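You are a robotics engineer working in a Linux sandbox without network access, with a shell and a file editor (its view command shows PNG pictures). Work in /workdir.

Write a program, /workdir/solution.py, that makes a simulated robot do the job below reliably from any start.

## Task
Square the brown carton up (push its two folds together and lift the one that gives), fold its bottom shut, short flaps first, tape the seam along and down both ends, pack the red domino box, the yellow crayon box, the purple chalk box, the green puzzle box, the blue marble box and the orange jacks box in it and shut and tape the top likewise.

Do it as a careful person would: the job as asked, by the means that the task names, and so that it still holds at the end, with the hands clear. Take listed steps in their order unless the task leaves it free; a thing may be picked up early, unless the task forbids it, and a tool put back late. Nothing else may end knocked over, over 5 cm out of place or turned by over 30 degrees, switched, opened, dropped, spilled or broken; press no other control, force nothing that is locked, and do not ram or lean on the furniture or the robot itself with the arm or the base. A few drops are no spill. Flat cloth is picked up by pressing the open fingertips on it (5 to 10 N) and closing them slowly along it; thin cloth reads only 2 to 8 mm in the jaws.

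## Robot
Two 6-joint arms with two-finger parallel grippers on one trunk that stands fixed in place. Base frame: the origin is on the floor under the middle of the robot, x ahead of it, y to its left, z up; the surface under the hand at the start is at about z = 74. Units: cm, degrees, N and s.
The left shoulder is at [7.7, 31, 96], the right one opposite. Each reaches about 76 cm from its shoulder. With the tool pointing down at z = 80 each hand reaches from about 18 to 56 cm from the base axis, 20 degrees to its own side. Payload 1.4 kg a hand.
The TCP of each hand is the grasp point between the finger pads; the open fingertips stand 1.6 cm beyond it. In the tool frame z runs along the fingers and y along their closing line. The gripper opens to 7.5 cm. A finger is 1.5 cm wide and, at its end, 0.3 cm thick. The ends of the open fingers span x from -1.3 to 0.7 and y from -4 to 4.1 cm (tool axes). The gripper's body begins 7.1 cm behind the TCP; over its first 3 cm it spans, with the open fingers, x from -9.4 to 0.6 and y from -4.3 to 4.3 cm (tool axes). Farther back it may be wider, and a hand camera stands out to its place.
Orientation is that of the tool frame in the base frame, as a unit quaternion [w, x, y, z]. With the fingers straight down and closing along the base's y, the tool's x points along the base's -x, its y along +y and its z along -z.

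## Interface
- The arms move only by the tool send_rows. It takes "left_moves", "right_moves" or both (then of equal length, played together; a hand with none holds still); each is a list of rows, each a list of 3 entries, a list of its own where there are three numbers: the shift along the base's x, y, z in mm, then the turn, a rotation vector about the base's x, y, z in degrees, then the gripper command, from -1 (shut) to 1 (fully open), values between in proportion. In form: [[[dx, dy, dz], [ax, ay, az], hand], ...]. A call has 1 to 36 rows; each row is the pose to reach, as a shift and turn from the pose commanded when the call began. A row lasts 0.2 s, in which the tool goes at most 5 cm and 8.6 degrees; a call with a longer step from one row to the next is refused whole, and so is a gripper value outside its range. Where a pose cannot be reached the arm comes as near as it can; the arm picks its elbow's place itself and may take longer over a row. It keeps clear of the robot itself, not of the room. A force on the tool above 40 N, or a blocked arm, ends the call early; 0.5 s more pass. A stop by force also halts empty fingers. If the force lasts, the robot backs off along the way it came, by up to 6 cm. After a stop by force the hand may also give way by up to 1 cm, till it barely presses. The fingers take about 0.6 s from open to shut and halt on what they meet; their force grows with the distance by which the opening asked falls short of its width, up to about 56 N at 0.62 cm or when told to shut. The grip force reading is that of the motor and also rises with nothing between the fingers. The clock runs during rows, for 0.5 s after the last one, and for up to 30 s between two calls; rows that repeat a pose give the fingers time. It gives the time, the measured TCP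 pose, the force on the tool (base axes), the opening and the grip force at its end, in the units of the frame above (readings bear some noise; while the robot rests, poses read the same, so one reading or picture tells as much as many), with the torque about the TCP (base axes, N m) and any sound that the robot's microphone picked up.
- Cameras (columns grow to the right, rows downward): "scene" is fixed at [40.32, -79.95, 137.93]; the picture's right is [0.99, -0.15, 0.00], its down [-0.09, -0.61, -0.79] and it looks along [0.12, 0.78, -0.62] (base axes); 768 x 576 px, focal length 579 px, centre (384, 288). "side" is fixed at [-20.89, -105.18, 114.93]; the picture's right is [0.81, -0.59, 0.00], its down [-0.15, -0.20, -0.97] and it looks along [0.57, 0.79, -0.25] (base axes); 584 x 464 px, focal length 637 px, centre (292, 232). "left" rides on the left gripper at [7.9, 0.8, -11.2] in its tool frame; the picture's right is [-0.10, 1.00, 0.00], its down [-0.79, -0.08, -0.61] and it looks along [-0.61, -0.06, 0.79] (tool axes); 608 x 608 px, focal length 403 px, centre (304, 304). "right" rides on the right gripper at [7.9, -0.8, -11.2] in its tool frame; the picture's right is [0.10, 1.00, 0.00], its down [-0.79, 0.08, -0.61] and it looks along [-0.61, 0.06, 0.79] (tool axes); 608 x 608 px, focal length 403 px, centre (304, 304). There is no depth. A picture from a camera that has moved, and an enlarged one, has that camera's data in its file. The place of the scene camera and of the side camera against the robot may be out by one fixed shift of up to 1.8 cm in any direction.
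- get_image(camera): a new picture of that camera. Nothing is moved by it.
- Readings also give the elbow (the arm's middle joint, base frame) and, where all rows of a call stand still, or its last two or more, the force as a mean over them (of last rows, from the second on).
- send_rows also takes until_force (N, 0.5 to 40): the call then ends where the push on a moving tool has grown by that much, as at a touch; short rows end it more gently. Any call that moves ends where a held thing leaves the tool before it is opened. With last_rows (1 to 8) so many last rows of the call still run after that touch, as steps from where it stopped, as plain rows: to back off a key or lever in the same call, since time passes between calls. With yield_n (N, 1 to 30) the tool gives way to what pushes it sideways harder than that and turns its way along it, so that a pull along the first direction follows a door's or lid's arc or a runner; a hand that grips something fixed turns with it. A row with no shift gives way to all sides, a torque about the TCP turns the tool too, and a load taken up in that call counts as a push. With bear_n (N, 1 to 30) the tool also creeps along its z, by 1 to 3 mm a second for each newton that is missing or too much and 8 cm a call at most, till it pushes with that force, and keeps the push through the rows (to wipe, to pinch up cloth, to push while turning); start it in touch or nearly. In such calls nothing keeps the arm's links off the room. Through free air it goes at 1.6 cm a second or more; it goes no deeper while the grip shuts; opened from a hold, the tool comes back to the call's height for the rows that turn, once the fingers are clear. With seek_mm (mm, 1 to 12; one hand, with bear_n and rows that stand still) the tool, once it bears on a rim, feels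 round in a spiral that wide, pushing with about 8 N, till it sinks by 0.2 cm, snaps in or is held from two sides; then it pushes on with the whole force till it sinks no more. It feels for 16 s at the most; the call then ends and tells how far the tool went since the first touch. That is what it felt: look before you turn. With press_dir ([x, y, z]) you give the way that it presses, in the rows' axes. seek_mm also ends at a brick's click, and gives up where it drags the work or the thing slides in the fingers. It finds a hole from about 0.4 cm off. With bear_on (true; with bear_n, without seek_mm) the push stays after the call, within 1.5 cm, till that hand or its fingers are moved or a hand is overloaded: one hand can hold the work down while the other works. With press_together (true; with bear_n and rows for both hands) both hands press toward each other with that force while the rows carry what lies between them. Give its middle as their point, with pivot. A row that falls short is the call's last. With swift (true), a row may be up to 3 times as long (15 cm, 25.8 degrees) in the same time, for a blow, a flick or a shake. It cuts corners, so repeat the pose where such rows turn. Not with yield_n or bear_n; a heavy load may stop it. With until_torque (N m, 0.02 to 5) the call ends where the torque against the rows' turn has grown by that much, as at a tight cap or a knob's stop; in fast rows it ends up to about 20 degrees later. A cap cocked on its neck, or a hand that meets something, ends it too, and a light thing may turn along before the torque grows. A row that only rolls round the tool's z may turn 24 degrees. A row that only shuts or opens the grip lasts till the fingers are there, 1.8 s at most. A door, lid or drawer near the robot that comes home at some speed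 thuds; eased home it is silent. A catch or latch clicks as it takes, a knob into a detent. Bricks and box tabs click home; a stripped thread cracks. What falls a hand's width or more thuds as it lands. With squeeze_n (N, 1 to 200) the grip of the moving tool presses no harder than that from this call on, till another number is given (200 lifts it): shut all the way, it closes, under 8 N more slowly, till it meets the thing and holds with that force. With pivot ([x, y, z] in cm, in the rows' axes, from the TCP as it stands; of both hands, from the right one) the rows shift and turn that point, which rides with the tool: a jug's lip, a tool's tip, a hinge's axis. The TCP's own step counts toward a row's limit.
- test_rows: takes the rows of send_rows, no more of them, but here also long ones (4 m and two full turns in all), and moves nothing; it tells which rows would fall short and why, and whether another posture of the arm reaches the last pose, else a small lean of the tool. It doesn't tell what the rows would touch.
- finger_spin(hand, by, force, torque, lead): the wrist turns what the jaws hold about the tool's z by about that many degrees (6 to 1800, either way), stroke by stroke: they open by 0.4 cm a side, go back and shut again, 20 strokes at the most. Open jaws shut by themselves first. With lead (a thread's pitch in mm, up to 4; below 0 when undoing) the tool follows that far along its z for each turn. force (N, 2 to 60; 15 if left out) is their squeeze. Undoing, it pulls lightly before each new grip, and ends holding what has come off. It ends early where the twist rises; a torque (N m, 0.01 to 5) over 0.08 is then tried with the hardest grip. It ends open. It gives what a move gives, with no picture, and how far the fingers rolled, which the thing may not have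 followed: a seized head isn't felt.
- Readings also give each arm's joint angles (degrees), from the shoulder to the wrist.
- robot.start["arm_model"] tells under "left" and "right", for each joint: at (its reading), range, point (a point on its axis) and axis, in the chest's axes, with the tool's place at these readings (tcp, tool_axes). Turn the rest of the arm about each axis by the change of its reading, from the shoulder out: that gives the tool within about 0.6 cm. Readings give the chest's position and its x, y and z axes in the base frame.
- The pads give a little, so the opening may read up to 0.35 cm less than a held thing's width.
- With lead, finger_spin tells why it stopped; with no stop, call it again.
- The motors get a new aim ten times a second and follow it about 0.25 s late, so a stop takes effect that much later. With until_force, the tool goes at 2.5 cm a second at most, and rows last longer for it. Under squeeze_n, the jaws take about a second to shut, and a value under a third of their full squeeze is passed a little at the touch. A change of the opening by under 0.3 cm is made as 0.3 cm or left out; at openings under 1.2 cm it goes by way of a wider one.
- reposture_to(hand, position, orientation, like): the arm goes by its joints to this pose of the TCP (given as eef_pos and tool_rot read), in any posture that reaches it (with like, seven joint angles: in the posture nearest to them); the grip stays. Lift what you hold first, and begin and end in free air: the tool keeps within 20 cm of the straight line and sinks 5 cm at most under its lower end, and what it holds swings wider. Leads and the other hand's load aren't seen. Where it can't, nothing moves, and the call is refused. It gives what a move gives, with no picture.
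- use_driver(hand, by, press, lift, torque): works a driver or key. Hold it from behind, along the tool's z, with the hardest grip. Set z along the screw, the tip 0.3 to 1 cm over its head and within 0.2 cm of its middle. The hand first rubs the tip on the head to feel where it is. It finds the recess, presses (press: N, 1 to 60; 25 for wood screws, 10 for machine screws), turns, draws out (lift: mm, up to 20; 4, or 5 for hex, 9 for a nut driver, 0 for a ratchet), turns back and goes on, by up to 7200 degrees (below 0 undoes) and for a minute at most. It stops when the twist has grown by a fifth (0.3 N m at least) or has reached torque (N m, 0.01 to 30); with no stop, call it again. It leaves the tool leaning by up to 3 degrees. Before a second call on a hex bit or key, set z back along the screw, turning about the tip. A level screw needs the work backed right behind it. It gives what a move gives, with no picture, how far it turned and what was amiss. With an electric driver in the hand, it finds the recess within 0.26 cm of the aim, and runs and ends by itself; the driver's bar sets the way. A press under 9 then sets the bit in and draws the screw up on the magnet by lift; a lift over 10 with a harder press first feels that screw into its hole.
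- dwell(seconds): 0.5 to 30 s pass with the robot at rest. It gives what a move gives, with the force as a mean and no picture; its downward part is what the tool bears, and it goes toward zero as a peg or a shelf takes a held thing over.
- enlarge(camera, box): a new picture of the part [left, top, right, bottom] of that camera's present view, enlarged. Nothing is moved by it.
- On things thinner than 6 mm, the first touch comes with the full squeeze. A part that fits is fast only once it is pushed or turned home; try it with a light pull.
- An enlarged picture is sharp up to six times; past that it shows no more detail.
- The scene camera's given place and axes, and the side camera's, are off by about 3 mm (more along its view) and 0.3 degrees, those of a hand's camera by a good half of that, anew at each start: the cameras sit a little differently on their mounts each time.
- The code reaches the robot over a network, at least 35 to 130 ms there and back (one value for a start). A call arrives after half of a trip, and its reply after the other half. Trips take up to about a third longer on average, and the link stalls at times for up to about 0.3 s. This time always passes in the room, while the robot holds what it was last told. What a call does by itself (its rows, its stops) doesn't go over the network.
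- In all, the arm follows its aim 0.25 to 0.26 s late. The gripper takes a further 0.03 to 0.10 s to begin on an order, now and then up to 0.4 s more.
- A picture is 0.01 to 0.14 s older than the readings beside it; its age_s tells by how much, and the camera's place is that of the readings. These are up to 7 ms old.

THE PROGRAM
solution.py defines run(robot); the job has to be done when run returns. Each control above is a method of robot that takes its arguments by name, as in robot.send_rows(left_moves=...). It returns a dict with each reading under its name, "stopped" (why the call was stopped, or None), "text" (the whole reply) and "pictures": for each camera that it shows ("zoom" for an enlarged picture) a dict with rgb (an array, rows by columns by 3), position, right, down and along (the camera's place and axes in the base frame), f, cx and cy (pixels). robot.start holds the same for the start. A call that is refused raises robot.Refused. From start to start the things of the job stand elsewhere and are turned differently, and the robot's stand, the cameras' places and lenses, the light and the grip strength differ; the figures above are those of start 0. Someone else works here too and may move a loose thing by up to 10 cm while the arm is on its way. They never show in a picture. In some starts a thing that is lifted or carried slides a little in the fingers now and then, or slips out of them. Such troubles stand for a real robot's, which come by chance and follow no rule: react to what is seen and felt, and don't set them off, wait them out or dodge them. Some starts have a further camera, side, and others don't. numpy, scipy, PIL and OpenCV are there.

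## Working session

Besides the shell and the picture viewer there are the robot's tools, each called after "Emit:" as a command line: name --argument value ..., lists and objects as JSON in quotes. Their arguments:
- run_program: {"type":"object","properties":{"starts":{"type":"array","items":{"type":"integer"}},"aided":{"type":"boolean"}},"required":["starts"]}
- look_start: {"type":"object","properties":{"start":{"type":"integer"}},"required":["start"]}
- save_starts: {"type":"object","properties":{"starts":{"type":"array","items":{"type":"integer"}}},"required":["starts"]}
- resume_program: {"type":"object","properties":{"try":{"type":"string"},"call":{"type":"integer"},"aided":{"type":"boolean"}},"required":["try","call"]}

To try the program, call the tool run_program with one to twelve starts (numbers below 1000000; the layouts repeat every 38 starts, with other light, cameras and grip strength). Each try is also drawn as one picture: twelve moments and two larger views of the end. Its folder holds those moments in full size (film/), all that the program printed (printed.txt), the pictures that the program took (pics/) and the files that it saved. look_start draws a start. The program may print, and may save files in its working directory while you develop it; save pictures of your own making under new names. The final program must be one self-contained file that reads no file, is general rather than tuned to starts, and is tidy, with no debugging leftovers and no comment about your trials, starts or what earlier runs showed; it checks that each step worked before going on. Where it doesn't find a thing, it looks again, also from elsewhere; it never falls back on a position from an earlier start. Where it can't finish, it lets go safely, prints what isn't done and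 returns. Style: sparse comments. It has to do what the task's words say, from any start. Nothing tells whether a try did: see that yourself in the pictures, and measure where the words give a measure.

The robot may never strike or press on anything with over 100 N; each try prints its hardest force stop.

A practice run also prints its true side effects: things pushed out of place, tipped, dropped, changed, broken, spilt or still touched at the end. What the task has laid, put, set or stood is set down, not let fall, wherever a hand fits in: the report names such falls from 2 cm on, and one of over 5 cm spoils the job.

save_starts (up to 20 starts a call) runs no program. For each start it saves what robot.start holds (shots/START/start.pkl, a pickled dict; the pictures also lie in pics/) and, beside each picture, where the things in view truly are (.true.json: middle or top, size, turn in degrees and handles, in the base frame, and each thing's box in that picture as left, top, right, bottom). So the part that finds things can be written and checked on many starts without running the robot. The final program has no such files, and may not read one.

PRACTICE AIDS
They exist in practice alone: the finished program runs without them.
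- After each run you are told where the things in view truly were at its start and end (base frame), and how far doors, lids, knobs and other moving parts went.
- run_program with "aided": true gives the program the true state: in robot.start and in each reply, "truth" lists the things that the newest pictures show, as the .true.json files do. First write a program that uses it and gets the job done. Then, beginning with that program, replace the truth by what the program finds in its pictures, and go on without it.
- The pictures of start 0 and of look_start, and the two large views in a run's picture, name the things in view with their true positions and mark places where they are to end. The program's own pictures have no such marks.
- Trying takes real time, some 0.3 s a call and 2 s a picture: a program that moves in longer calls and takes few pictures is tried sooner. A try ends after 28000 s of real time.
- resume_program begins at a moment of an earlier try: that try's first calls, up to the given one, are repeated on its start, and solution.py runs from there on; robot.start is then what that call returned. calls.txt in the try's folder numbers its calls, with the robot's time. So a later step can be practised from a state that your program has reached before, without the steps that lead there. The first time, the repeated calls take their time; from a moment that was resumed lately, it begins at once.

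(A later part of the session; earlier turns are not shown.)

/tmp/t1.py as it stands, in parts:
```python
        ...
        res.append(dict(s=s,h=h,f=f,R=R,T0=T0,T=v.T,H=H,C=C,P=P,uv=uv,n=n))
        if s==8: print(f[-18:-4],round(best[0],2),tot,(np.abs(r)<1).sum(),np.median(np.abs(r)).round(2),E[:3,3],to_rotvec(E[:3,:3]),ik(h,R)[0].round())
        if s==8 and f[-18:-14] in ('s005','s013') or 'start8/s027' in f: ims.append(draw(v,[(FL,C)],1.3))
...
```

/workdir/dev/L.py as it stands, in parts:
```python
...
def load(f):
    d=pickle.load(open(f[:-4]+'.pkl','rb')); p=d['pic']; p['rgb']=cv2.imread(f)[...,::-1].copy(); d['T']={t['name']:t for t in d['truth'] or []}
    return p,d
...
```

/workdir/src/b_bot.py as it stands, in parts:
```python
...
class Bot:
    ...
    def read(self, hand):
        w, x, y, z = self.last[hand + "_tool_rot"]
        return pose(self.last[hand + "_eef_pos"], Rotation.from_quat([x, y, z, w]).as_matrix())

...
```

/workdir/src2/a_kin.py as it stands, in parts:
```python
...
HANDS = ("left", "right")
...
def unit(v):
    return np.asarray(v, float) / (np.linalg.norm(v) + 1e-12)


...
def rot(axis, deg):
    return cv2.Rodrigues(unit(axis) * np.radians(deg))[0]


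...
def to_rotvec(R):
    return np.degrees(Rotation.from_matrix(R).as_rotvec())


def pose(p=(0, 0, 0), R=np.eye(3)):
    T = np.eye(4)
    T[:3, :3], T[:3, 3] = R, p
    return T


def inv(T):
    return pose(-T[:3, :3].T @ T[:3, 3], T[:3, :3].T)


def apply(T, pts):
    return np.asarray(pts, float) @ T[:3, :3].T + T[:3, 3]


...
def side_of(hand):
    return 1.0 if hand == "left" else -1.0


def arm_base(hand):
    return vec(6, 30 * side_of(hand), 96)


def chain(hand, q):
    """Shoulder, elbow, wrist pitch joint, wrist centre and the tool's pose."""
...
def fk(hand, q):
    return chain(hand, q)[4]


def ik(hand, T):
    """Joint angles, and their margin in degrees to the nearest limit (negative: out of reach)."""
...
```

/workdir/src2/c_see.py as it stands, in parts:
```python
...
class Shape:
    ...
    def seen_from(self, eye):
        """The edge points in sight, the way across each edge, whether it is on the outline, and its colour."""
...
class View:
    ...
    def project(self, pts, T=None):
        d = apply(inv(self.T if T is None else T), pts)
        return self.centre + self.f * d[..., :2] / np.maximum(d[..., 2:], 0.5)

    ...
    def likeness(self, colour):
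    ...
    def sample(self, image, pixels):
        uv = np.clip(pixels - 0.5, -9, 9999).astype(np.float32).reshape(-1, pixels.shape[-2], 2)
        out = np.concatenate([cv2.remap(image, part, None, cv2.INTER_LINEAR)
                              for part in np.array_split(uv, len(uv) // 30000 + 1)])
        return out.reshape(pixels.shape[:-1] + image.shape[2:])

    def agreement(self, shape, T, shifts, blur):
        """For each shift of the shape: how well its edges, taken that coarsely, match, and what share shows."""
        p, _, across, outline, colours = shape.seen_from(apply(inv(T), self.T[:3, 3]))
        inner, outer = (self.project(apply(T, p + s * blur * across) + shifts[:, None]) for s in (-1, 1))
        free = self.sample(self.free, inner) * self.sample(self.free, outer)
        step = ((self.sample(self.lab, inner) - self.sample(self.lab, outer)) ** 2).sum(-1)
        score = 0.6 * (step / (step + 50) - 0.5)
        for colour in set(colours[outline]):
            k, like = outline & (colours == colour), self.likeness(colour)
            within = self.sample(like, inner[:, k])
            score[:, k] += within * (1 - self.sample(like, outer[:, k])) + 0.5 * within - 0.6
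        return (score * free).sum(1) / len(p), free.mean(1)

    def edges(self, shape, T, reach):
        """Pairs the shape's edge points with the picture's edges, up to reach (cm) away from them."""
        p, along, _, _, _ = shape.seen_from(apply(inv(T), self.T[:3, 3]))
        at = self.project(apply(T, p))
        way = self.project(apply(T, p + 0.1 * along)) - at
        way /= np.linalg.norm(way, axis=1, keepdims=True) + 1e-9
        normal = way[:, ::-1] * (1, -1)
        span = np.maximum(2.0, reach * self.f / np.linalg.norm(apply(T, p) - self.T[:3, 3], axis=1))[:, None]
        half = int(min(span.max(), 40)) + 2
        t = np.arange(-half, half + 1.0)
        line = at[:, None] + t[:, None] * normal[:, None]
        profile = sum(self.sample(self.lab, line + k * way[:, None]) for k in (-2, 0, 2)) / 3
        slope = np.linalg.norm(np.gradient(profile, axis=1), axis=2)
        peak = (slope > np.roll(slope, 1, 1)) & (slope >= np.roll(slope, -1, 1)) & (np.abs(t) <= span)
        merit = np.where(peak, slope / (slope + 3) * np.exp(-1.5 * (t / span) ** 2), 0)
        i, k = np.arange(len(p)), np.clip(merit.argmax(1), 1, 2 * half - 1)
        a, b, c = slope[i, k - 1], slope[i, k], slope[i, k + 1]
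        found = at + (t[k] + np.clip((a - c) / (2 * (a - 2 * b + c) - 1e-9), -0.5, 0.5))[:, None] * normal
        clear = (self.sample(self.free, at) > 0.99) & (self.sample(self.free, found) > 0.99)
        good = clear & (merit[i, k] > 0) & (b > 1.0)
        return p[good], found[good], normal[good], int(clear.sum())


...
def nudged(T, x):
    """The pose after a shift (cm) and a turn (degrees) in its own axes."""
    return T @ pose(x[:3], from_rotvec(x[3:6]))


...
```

View /workdir/pics/a.png

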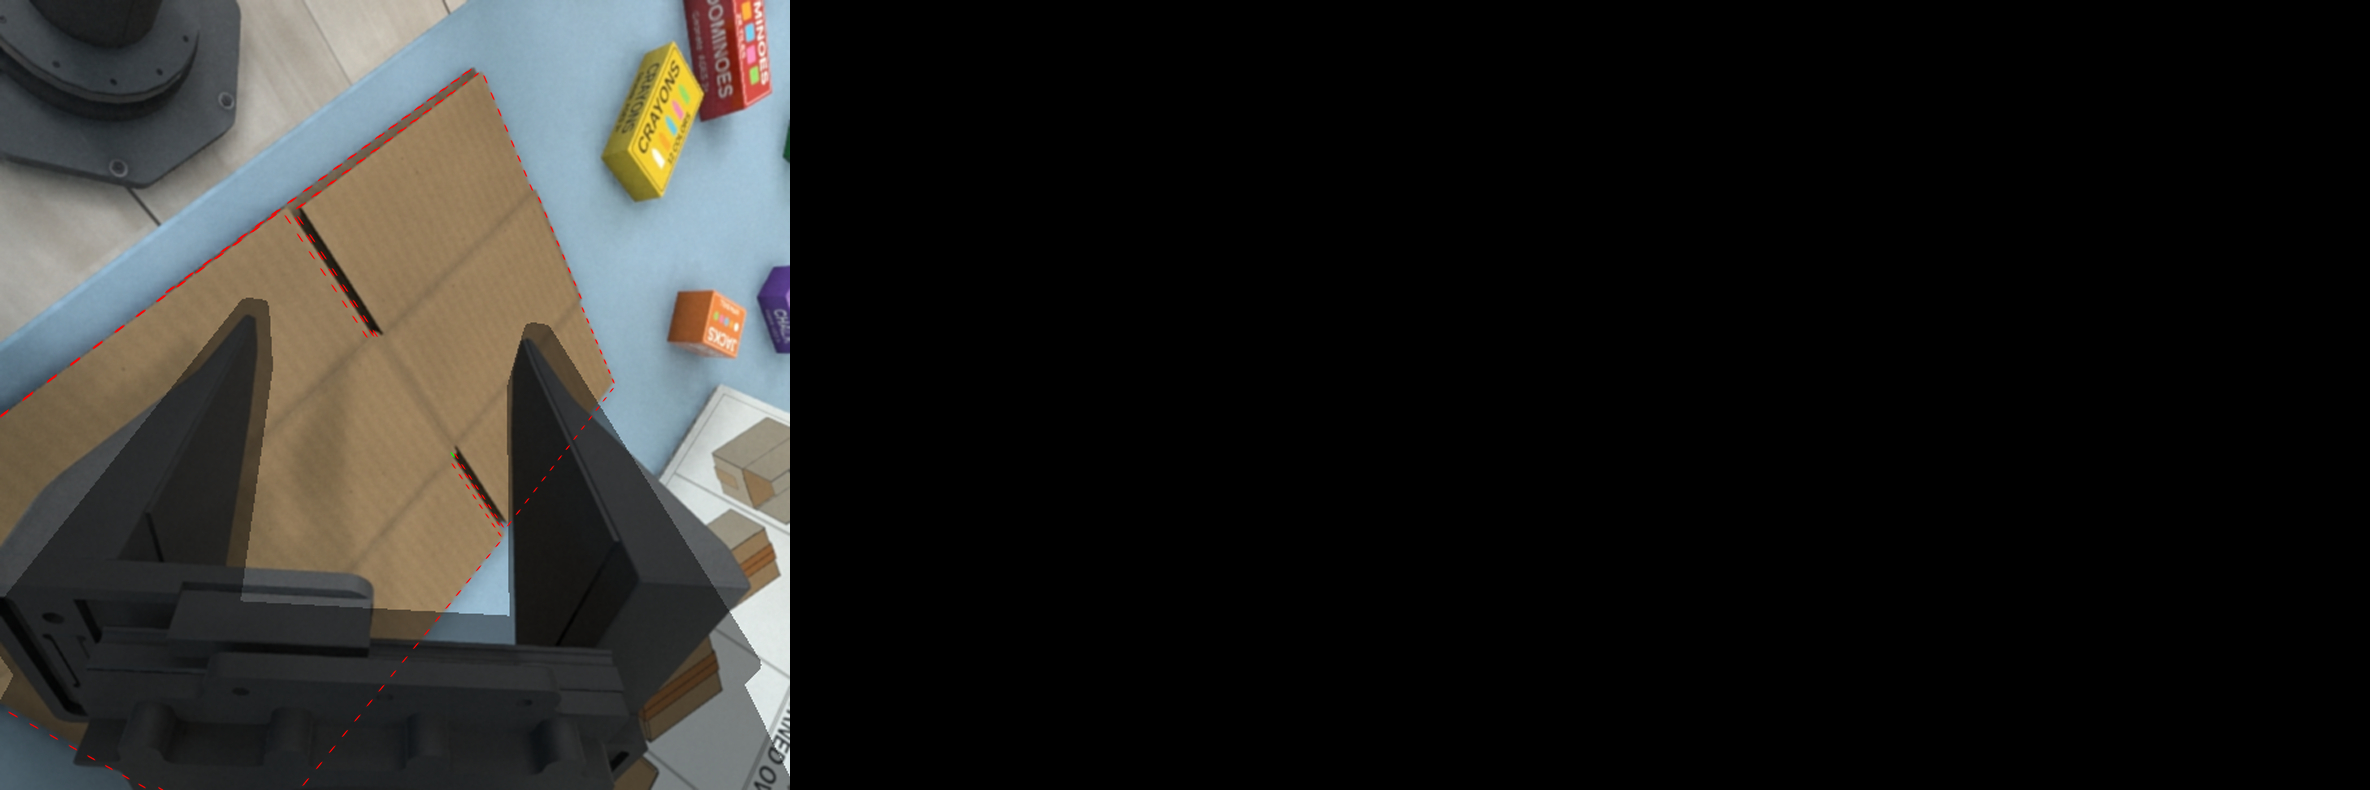

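```bash
cd /workdir; python3 - <<'EOF'
s=open('src2/c_see.py').read()
s=s.replace('''        p, along, _, _, _ = shape.seen_from(apply(inv(T), self.T[:3, 3]))
        at = self.project(apply(T, p))
''','''        p, along, across, outline, colours = shape.seen_from(apply(inv(T), self.T[:3, 3]))
        at = self.project(apply(T, p))
''')
s=s.replace('''        normal = way[:, ::-1] * (1, -1)
''','''        normal = way[:, ::-1] * (1, -1)
        normal *= np.sign(((self.project(apply(T, p + 0.1 * across)) - at) * normal).sum(1))[:, None]
''')
s=s.replace('''        i, k = np.arange(len(p))''','''        for colour in set(colours[outline]):
            k = outline & (colours == colour)
            own = self.sample(self.likeness(colour), line[k]) * profile[k, :, 0]
            merit[k] *= np.where(np.roll(own, 2, 1) > np.roll(own, -2, 1) + 1, 1, 0.25)
        i, k = np.arange(len(p))''')
open('src2/c_see.py','w').write(s)
EOF
sed -i 's/if s==8: print/if 0: print/' /tmp/t1.py; python3 /tmp/t1.py; cat > /tmp/t2.py <<'EOF'
exec(open('/workdir/dev/V.py').read())
res=pickle.load(open('/tmp/cal.pkl','rb'))
def grav(h,q):
    sh,e,p,w,T=chain(h,q); s=side_of(h); across=rot(Z,-s*q[0])[:,1]
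    axes=[-s*Z,across,across,across,s*np.cross(across,unit(pitch_:=p-w)),-s*T[:3,2]]; places=[arm_base(h),sh,e,p,w,w]
    M=[((sh+e)/2,12,1),((e+p)/2,9,2),((p+w)/2,5,3),(w,4,4),(apply(T,(-3,0,-11)),6,5)]
    return np.array([sum(axes[j]@np.cross(c-places[j],-Z*m)/100 for c,m,k in M if k>=j) for j in range(6)])
for s in (8,17,22):
  for h in HANDS:
    rs=[r for r in res if r['s']==s and r['h']==h]; Q=[ik(h,r['R'])[0] for r in rs]; G=[grav(h,q) for q in Q]
    way=[np.sign(q-p) for p,q in zip([Q[0]]+Q,Q)]
    for name in ('off','off+flex','off+flex+play','off+flex+way'):
        def cam(x,i):
            d=x[:6].copy()
            if 'flex' in name: d+=x[12:18]*G[i]
            if 'play' in name: d+=x[18:24]*np.tanh(G[i]/.1)
            if 'way' in name: d+=x[18:24]*way[i]
            return nudged(fk(h,Q[i]+d)@inv(rs[i]['R'])@rs[i]['T0'],x[6:12])
        def err(x,i):
            E=inv(rs[i]['T'])@cam(x,i); return np.r_[E[:3,3],to_rotvec(E[:3,:3])]
        Ls=[np.linalg.cholesky(np.linalg.inv(np.linalg.inv(r['H'])*2+np.diag([.02]*3+[.05]*3)**2)).T for r in rs]
        pr=np.array([3]*6+[.18]*3+[.2]*3+[1]*6+[.5]*6)
        sol=least_squares(lambda x:np.r_[np.concatenate([Ls[i]@err(x,i) for i in range(len(rs))]),x/pr],np.zeros(24),loss='soft_l1'); x=sol.x
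        e=np.array([np.linalg.norm(apply(cam(x,i),(0,0,30))-apply(rs[i]['T'],(0,0,30))) for i in range(len(rs))])
        print(s,h[0],name.ljust(14),'cost',round(sol.cost),'e',np.median(e).round(2),e.max().round(2),'off',x[:6].round(1),*(['mount',x[6:12].round(1)] if name=='off' else ['flex',x[12:18].round(1),x[18:].round(1)]))
print(np.std(G,0),np.mean(G,0))
EOF
python3 /tmp/t2.py
```

```text
498
8.491090536117554
8 l off            cost 129 e 0.19 0.52 off [-1.   1.2 -0.6  2.9  0.2  1.3] mount [0.1 0.2 0.3 0.2 0.3 0.1]
8 l off+flex       cost 118 e 0.16 0.53 off [-1.1  0.7  0.9  2.6  0.   1.2] flex [ 0.   0.  -0.3  0.8  1.2 -0.3] [0. 0. 0. 0. 0. 0.]
8 l off+flex+play  cost 117 e 0.16 0.52 off [-1.1  0.6  0.8  2.7  0.   1.2] flex [ 0.   0.  -0.2  0.9  0.7 -0. ] [-0.   0.   0.  -0.2  0.1 -0.1]
8 l off+flex+way   cost 98 e 0.15 0.43 off [-0.9  1.3 -0.6  2.9  0.1  1.5] flex [-0.   0.  -0.1  0.2  1.  -0.3] [-0.1 -0.1  0.  -0.1 -0.1 -0.1]
8 r off            cost 126 e 0.15 0.56 off [ 0.  -0.5  0.5 -0.3 -0.1 -1.8] mount [ 0.1 -0.  -0.1  0.   0.2  0.1]
8 r off+flex       cost 90 e 0.1 0.73 off [ 0.1 -0.9  0.9  0.1 -0.1 -1.7] flex [ 0.   0.  -0.1  0.8 -0.1  1.5] [0. 0. 0. 0. 0. 0.]
8 r off+flex+play  cost 82 e 0.08 0.8 off [ 0.1 -1.1  0.4  0.3 -0.1 -1.7] flex [-0.   0.1 -0.1  0.2 -0.6  0.1] [-0.  -0.   0.   0.3  0.1  0.3]
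8 r off+flex+way   cost 45 e 0.06 0.59 off [ 0.1 -0.6  0.2  0.1 -0.1 -1.3] flex [ 0.   0.  -0.   0.3  0.1  0.6] [-0.2 -0.   0.  -0.2 -0.  -0.4]
17 l off            cost 130 e 0.16 0.64 off [-0.2  0.4 -0.1  2.4  2.  -1.6] mount [0.2 0.  0.5 0.4 0.5 0.2]
17 l off+flex       cost 97 e 0.09 0.54 off [-0.2 -0.1  1.1  2.2  1.9 -1.6] flex [-0.   0.  -0.2  0.8  1.9 -0.4] [0. 0. 0. 0. 0. 0.]
17 l off+flex+play  cost 96 e 0.09 0.52 off [-0.2 -0.3  1.2  1.7  1.9 -1.6] flex [ 0.   0.  -0.2  0.8  2.8 -0.1] [-0.  -0.   0.   0.5 -0.2 -0.1]
17 l off+flex+way   cost 83 e 0.07 0.51 off [-0.1  0.1  0.2  2.2  2.1 -1.1] flex [-0.   0.  -0.1  0.9  0.7 -1. ] [-0.1 -0.1  0.  -0.  -0.2 -0.4]
17 r off            cost 303 e 0.52 0.81 off [-1.   0.4 -2.   4.3 -0.9  3.1] mount [-0.2 -0.1  0.9  0.2 -0.2 -0.1]
17 r off+flex       cost 178 e 0.22 0.71 off [-0.8  1.6 -1.   3.9 -0.6  3.4] flex [ 0.  -0.1 -0.2  0.4 -3.3  1.7] [0. 0. 0. 0. 0. 0.]
17 r off+flex+play  cost 164 e 0.19 0.66 off [-0.9  1.4 -1.2  4.2 -0.7  3.3] flex [-0.  -0.1 -0.1 -0.7 -4.7  0.1] [-0.   0.  -0.   0.5  0.4  0.4]
17 r off+flex+way   cost 134 e 0.18 0.64 off [-1.   1.9 -0.4  4.  -0.9  3.4] flex [-0.  -0.1 -0.4 -0.1 -3.3  0.7] [-0.3 -0.2  0.1 -0.2 -0.  -0.2]
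22 l off            cost 110 e 0.21 0.41 off [-0.2  1.8 -2.   3.4  1.7 -1.8] mount [-0.2 -0.1  0.6 -0.1  0.2  0.3]
22 l off+flex       cost 104 e 0.19 0.41 off [-0.2  2.6 -2.1  3.3  1.8 -1.8] flex [ 0.  -0.1 -0.   0.3 -0.1  0.2] [0. 0. 0. 0. 0. 0.]
22 l off+flex+play  cost 104 e 0.18 0.41 off [-0.2  2.5 -2.1  3.3  1.8 -1.8] flex [-0.  -0.1 -0.   0.4 -0.8  0.1] [-0.   0.1 -0.  -0.   0.2  0. ]
22 l off+flex+way   cost 53 e 0.12 0.19 off [-0.3  2.1 -1.1  3.3  1.5 -1.7] flex [ 0.  -0.  -0.2  0.7  0.4  0. ] [-0.2 -0.1 -0.  -0.  -0.  -0. ]
22 r off            cost 236 e 0.37 1.48 off [-0.1 -1.6  4.2 -6.3 -0.4  0.8] mount [ 0.2  0.5 -1.3 -0.2 -0.1 -0.1]
22 r off+flex       cost 155 e 0.24 1.47 off [-0.1 -3.7  3.3 -5.1 -0.3  0.8] flex [-0.   0.3  0.   0.7  2.6  1.8] [0. 0. 0. 0. 0. 0.]
22 r off+flex+play  cost 150 e 0.25 1.46 off [-0.1 -3.6  3.  -5.1 -0.4  0.8] flex [0.  0.3 0.1 0.4 1.6 0.2] [-0.  -0.1  0.1  0.1  0.2  0.4]
22 r off+flex+way   cost 139 e 0.25 1.42 off [-0.2 -3.   3.9 -5.3 -0.4  1. ] flex [ 0.   0.2 -0.1  0.8  1.8  1.8] [-0.1 -0.1 -0.4 -0.4 -0.  -0.2]
[0.   1.86 0.42 0.34 0.17 0.02] [ 0.    6.31  4.53  0.05 -0.03 -0.  ]
```

```bash
cd /workdir; cat > /tmp/t3.py <<'EOF'
exec(open('/tmp/t2.py').read().split('for s in (8')[0])
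MODELS={'gain':lambda q,g,w:(q-(20,20,105,45,90,0))/57,'way':lambda q,g,w:w,'flex':lambda q,g,w:g-(0,6,4.5,0,0,0),'sq':lambda q,g,w:((q-(20,20,105,45,90,0))/57)**2}
PR={'gain':2,'way':.25,'flex':.5,'sq':1.5,'base':.5}
tot={}
for s in (8,17,22):
  for h in HANDS:
    rs=[r for r in res if r['s']==s and r['h']==h]; Q=[ik(h,r['R'])[0] for r in rs]; G=[grav(h,q) for q in Q]
    way=[np.sign(q-p) for p,q in zip([Q[0]]+Q,Q)]
    for name in (('way',),('way','gain'),('way','base'),('way','gain','flex'),('way','gain','sq')):
        def cam(x,i):
            d=x[:6].copy(); Bs=np.eye(4)
            for j,n in enumerate(name):
                y=x[12+6*j:18+6*j]
                if n=='base': Bs=nudged(pose(arm_base(h)),y)@pose(-arm_base(h))
                else: d+=y*MODELS[n](Q[i],G[i],way[i])
            return nudged(Bs@fk(h,Q[i]+d)@inv(rs[i]['R'])@rs[i]['T0'],x[6:12])
        def err(x,i):
            E=inv(rs[i]['T'])@cam(x,i); return np.r_[E[:3,3],to_rotvec(E[:3,:3])]
        Ls=[np.linalg.cholesky(np.linalg.inv(np.linalg.inv(r['H'])*2+np.diag([.02]*3+[.05]*3)**2)).T for r in rs]
        pr=np.array([3]*6+[.18]*3+[.2]*3+sum([[PR[n]]*6 for n in name],[]))
        sol=least_squares(lambda x:np.r_[np.concatenate([Ls[i]@err(x,i) for i in range(len(rs))]),x/pr],np.zeros(len(pr)),loss='cauchy'); x=sol.x
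        e=np.array([np.linalg.norm(apply(cam(x,i),(0,0,30))-apply(rs[i]['T'],(0,0,30))) for i in range(len(rs))])
        tot.setdefault(name,[]).append((round(sol.cost),round(float(np.median(e)),2)))
        if name==('way','gain'): print(s,h[0],'off',x[:6].round(1),'mnt',x[6:12].round(1),'way',x[12:18].round(2),'gain',x[18:].round(1),'\n    ',e.round(1))
for k,v in tot.items(): print(k,v)
EOF
python3 /tmp/t3.py
```

```text
8 l off [-0.8  1.7 -1.2  3.   0.1  1.6] mnt [0.  0.2 0.  0.2 0.6 0. ] way [-0.19 -0.02  0.03  0.03 -0.06 -0.33] gain [-0.1  0.   0.1 -0.2 -0.1 -0. ] 
     [0.  0.2 0.3 0.2 0.4 0.4 0.3 0.3 0.3 0.1 0.1 0.  0.  0.5 0.1 0.1]
8 r off [ 0.  -0.2  0.2  0.  -0.1 -1.4] mnt [ 0.2 -0.1 -0.2 -0.2  0.1  0. ] way [-0.19 -0.04  0.03 -0.15 -0.13 -0.27] gain [-0.2 -0.1 -0.4 -0.4  0.3 -0. ] 
     [0.  0.  0.1 0.  0.1 0.1 0.  0.1 0.2 0.1 0.2 0.1 0.1 0.5 0.  0.1]
17 l off [-0.   1.  -1.   2.9  2.1 -1.4] mnt [ 0.1 -0.1  0.2  0.1  0.5  0. ] way [-0.14 -0.04  0.02 -0.01 -0.24 -0.34] gain [-0.1  0.2  0.3  0.1  0.1 -0. ] 
     [0.3 0.1 0.  0.1 0.  0.1 0.1 0.1 0.2 0.6 0.1 0.  0.1 0.2 0.1 0.1]
17 r off [-1.2  1.5 -2.5  3.9 -0.8  3.4] mnt [-0.1 -0.1  0.5 -0.2 -0.2 -0. ] way [ 0.   -0.15  0.03 -0.02  0.1  -0.19] gain [-0.9 -0.3  1.1  0.6  0.8 -0. ] 
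     [0.3 0.4 0.3 0.1 0.2 0.2 0.  0.  0.  0.1 0.1 0.2 0.2 0.2 0.1 0.5]
22 l off [-0.2  2.  -2.5  3.9  1.4 -1.1] mnt [-0.1 -0.2  0.7 -0.   0.   1. ] way [-0.18 -0.09 -0.02 -0.04 -0.04 -0.05] gain [-0.3 -0.2 -0.1 -0.4 -0.2 -0. ] 
     [0.2 0.2 0.2 0.1 0.2 0.1 0.1 0.  0.2 0.1 0.1 0.1 0.1 0.  0.  0.2]
22 r off [-0.1 -1.9  4.4 -6.  -0.3  1. ] mnt [ 0.1  0.5 -1.3 -0.1 -0.  -0.1] way [-0.15  0.03 -0.17 -0.36 -0.08 -0.15] gain [ 0.  -0.4 -1.6 -1.1 -0.3 -0. ] 
     [0.5 0.2 0.1 1.5 0.4 0.2 0.2 0.1 0.2 0.3 0.4 0.3 0.7 0.1 0.2 0.3]
('way',) [(52, 0.16), (29, 0.07), (48, 0.16), (74, 0.27), (37, 0.14), (68, 0.22)]
('way', 'gain') [(51, 0.24), (26, 0.06), (45, 0.1), (52, 0.16), (29, 0.1), (63, 0.25)]
('way', 'base') [(47, 0.14), (25, 0.05), (31, 0.07), (28, 0.08), (17, 0.07), (42, 0.1)]
('way', 'gain', 'flex') [(49, 0.13), (25, 0.06), (43, 0.12), (51, 0.15), (29, 0.1), (61, 0.29)]
('way', 'gain', 'sq') [(48, 0.18), (24, 0.05), (42, 0.09), (48, 0.16), (28, 0.1), (61, 0.26)]
```

```bash
cd /workdir; cat > /tmp/t3.py <<'EOF'
exec(open('/tmp/t2.py').read().split('for s in (8')[0])
tot={}
for s in (8,17,22):
  for h in HANDS:
    rs=[r for r in res if r['s']==s and r['h']==h]; Q=[ik(h,r['R'])[0] for r in rs]; G=[grav(h,q) for q in Q]
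    way=[np.sign(q-p) for p,q in zip([Q[0]]+Q,Q)]
    for name,pb,pf in (('shift',[3]*3+[1e-3]*3,1e-3),('base',[3]*3+[1]*3,1e-3),('shift+flex',[3]*3+[1e-3]*3,.5)):
        def cam(x,i):
            d=x[:6]+x[12:18]*way[i]+x[24:]*(G[i]-(0,6,4.5,0,0,0)); Bs=nudged(pose(arm_base(h)),x[18:24])@pose(-arm_base(h))
            return nudged(Bs@fk(h,Q[i]+d)@inv(rs[i]['R'])@rs[i]['T0'],x[6:12])
        def err(x,i):
            E=inv(rs[i]['T'])@cam(x,i); return np.r_[E[:3,3],to_rotvec(E[:3,:3])]
        Ls=[np.linalg.cholesky(np.linalg.inv(np.linalg.inv(r['H'])*2+np.diag([.02]*3+[.05]*3)**2)).T for r in rs]
        pr=np.array([3]*6+[.15]*3+[.15]*3+[.25]*6+pb+[pf]*6)
        sol=least_squares(lambda x:np.r_[np.concatenate([Ls[i]@err(x,i) for i in range(len(rs))]),x/pr],np.zeros(len(pr)),loss='cauchy',x_scale=pr); x=sol.x
        e=np.array([np.linalg.norm(apply(cam(x,i),(0,0,30))-apply(rs[i]['T'],(0,0,30))) for i in range(len(rs))])
        tot.setdefault(name,[]).append((round(sol.cost),round(float(np.median(e)),2)))
        if name=='shift': print(s,h[0],'off',x[:6].round(1),'mnt',x[6:12].round(1),'way',x[12:18].round(2),'shift',x[18:21],'\n    ',e.round(1))
        if name=='shift+flex': print('      flex',x[24:])
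for k,v in tot.items(): print(k,v)
EOF
python3 /tmp/t3.py
```

```text
8 l off [-0.5  1.  -0.4  2.9  0.5  1.8] mnt [ 0.   0.1  0.  -0.   0.3  0. ] way [-0.11 -0.11 -0.05 -0.07 -0.1  -0.09] shift [ 0.46 -0.01 -0.11] 
     [0.1 0.1 0.1 0.2 0.4 0.4 0.1 0.1 0.1 0.1 0.1 0.  0.2 0.4 0.1 0.3]
      flex [ 0.    0.06  0.01 -0.17  1.19  0.06]
8 r off [-0.1 -0.5  0.2  0.1 -0.1 -1.5] mnt [ 0.2 -0.1 -0.1 -0.1  0.1  0. ] way [-0.17 -0.01 -0.04 -0.28 -0.   -0.35] shift [ 0.01  0.08 -0.03] 
     [0.  0.1 0.1 0.  0.1 0.  0.1 0.1 0.2 0.1 0.2 0.  0.  0.5 0.  0.1]
      flex [-0.    0.07 -0.05  0.23  0.15  0.14]
17 l off [ 0.1 -0.1  0.5  2.6  2.1 -1.2] mnt [ 0.1  0.  -0.1  0.1  0.5  0. ] way [-0.11  0.05  0.06  0.04 -0.18 -0.27] shift [ 0.71 -0.38 -0.32] 
     [0.4 0.1 0.  0.1 0.  0.  0.1 0.1 0.3 0.5 0.2 0.1 0.1 0.  0.1 0.1]
      flex [-0.    0.09 -0.11  0.38  0.33  0.47]
17 r off [-0.4 -0.7  1.   2.8 -0.9  4.1] mnt [-0.1  0.   0.1  0.  -0.1 -0. ] way [-0.08 -0.1   0.   -0.17  0.09 -0.29] shift [ 1.39 -0.37  0.05] 
     [0.1 0.1 0.  0.2 0.1 0.  0.1 0.1 0.1 0.1 0.1 0.2 0.1 0.2 0.1 0.3]
      flex [ 0.    0.05 -0.1   0.44 -0.5   0.21]
22 l off [ 0.1  0.6 -0.4  3.2  1.7 -1.2] mnt [-0.2 -0.1  0.1 -0.2  0.   0.5] way [-0.17 -0.05 -0.07 -0.1   0.01 -0.05] shift [ 0.7  -0.57 -0.51] 
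     [0.  0.1 0.1 0.1 0.3 0.1 0.1 0.1 0.2 0.1 0.2 0.1 0.1 0.  0.2 0.1]
      flex [-0.    0.05 -0.04  0.38  0.79  0.15]
22 r off [-0.5 -0.4  0.1 -3.7 -0.4  0.5] mnt [-0.   0.1 -0.2 -0.  -0.1 -0. ] way [-0.13 -0.01 -0.13 -0.25 -0.06 -0.17] shift [-1.6   0.04  0.07] 
     [0.1 0.1 0.2 1.3 0.1 0.1 0.1 0.  0.1 0.1 0.1 0.1 0.1 0.5 0.3 0. ]
      flex [ 0.    0.04 -0.01  0.4   0.07  0.17]
shift [(50, 0.14), (29, 0.07), (36, 0.07), (37, 0.11), (23, 0.1), (42, 0.12)]
base [(46, 0.15), (25, 0.05), (30, 0.07), (27, 0.08), (16, 0.06), (41, 0.1)]
shift+flex [(46, 0.17), (27, 0.05), (33, 0.08), (33, 0.09), (20, 0.1), (39, 0.08)]
```

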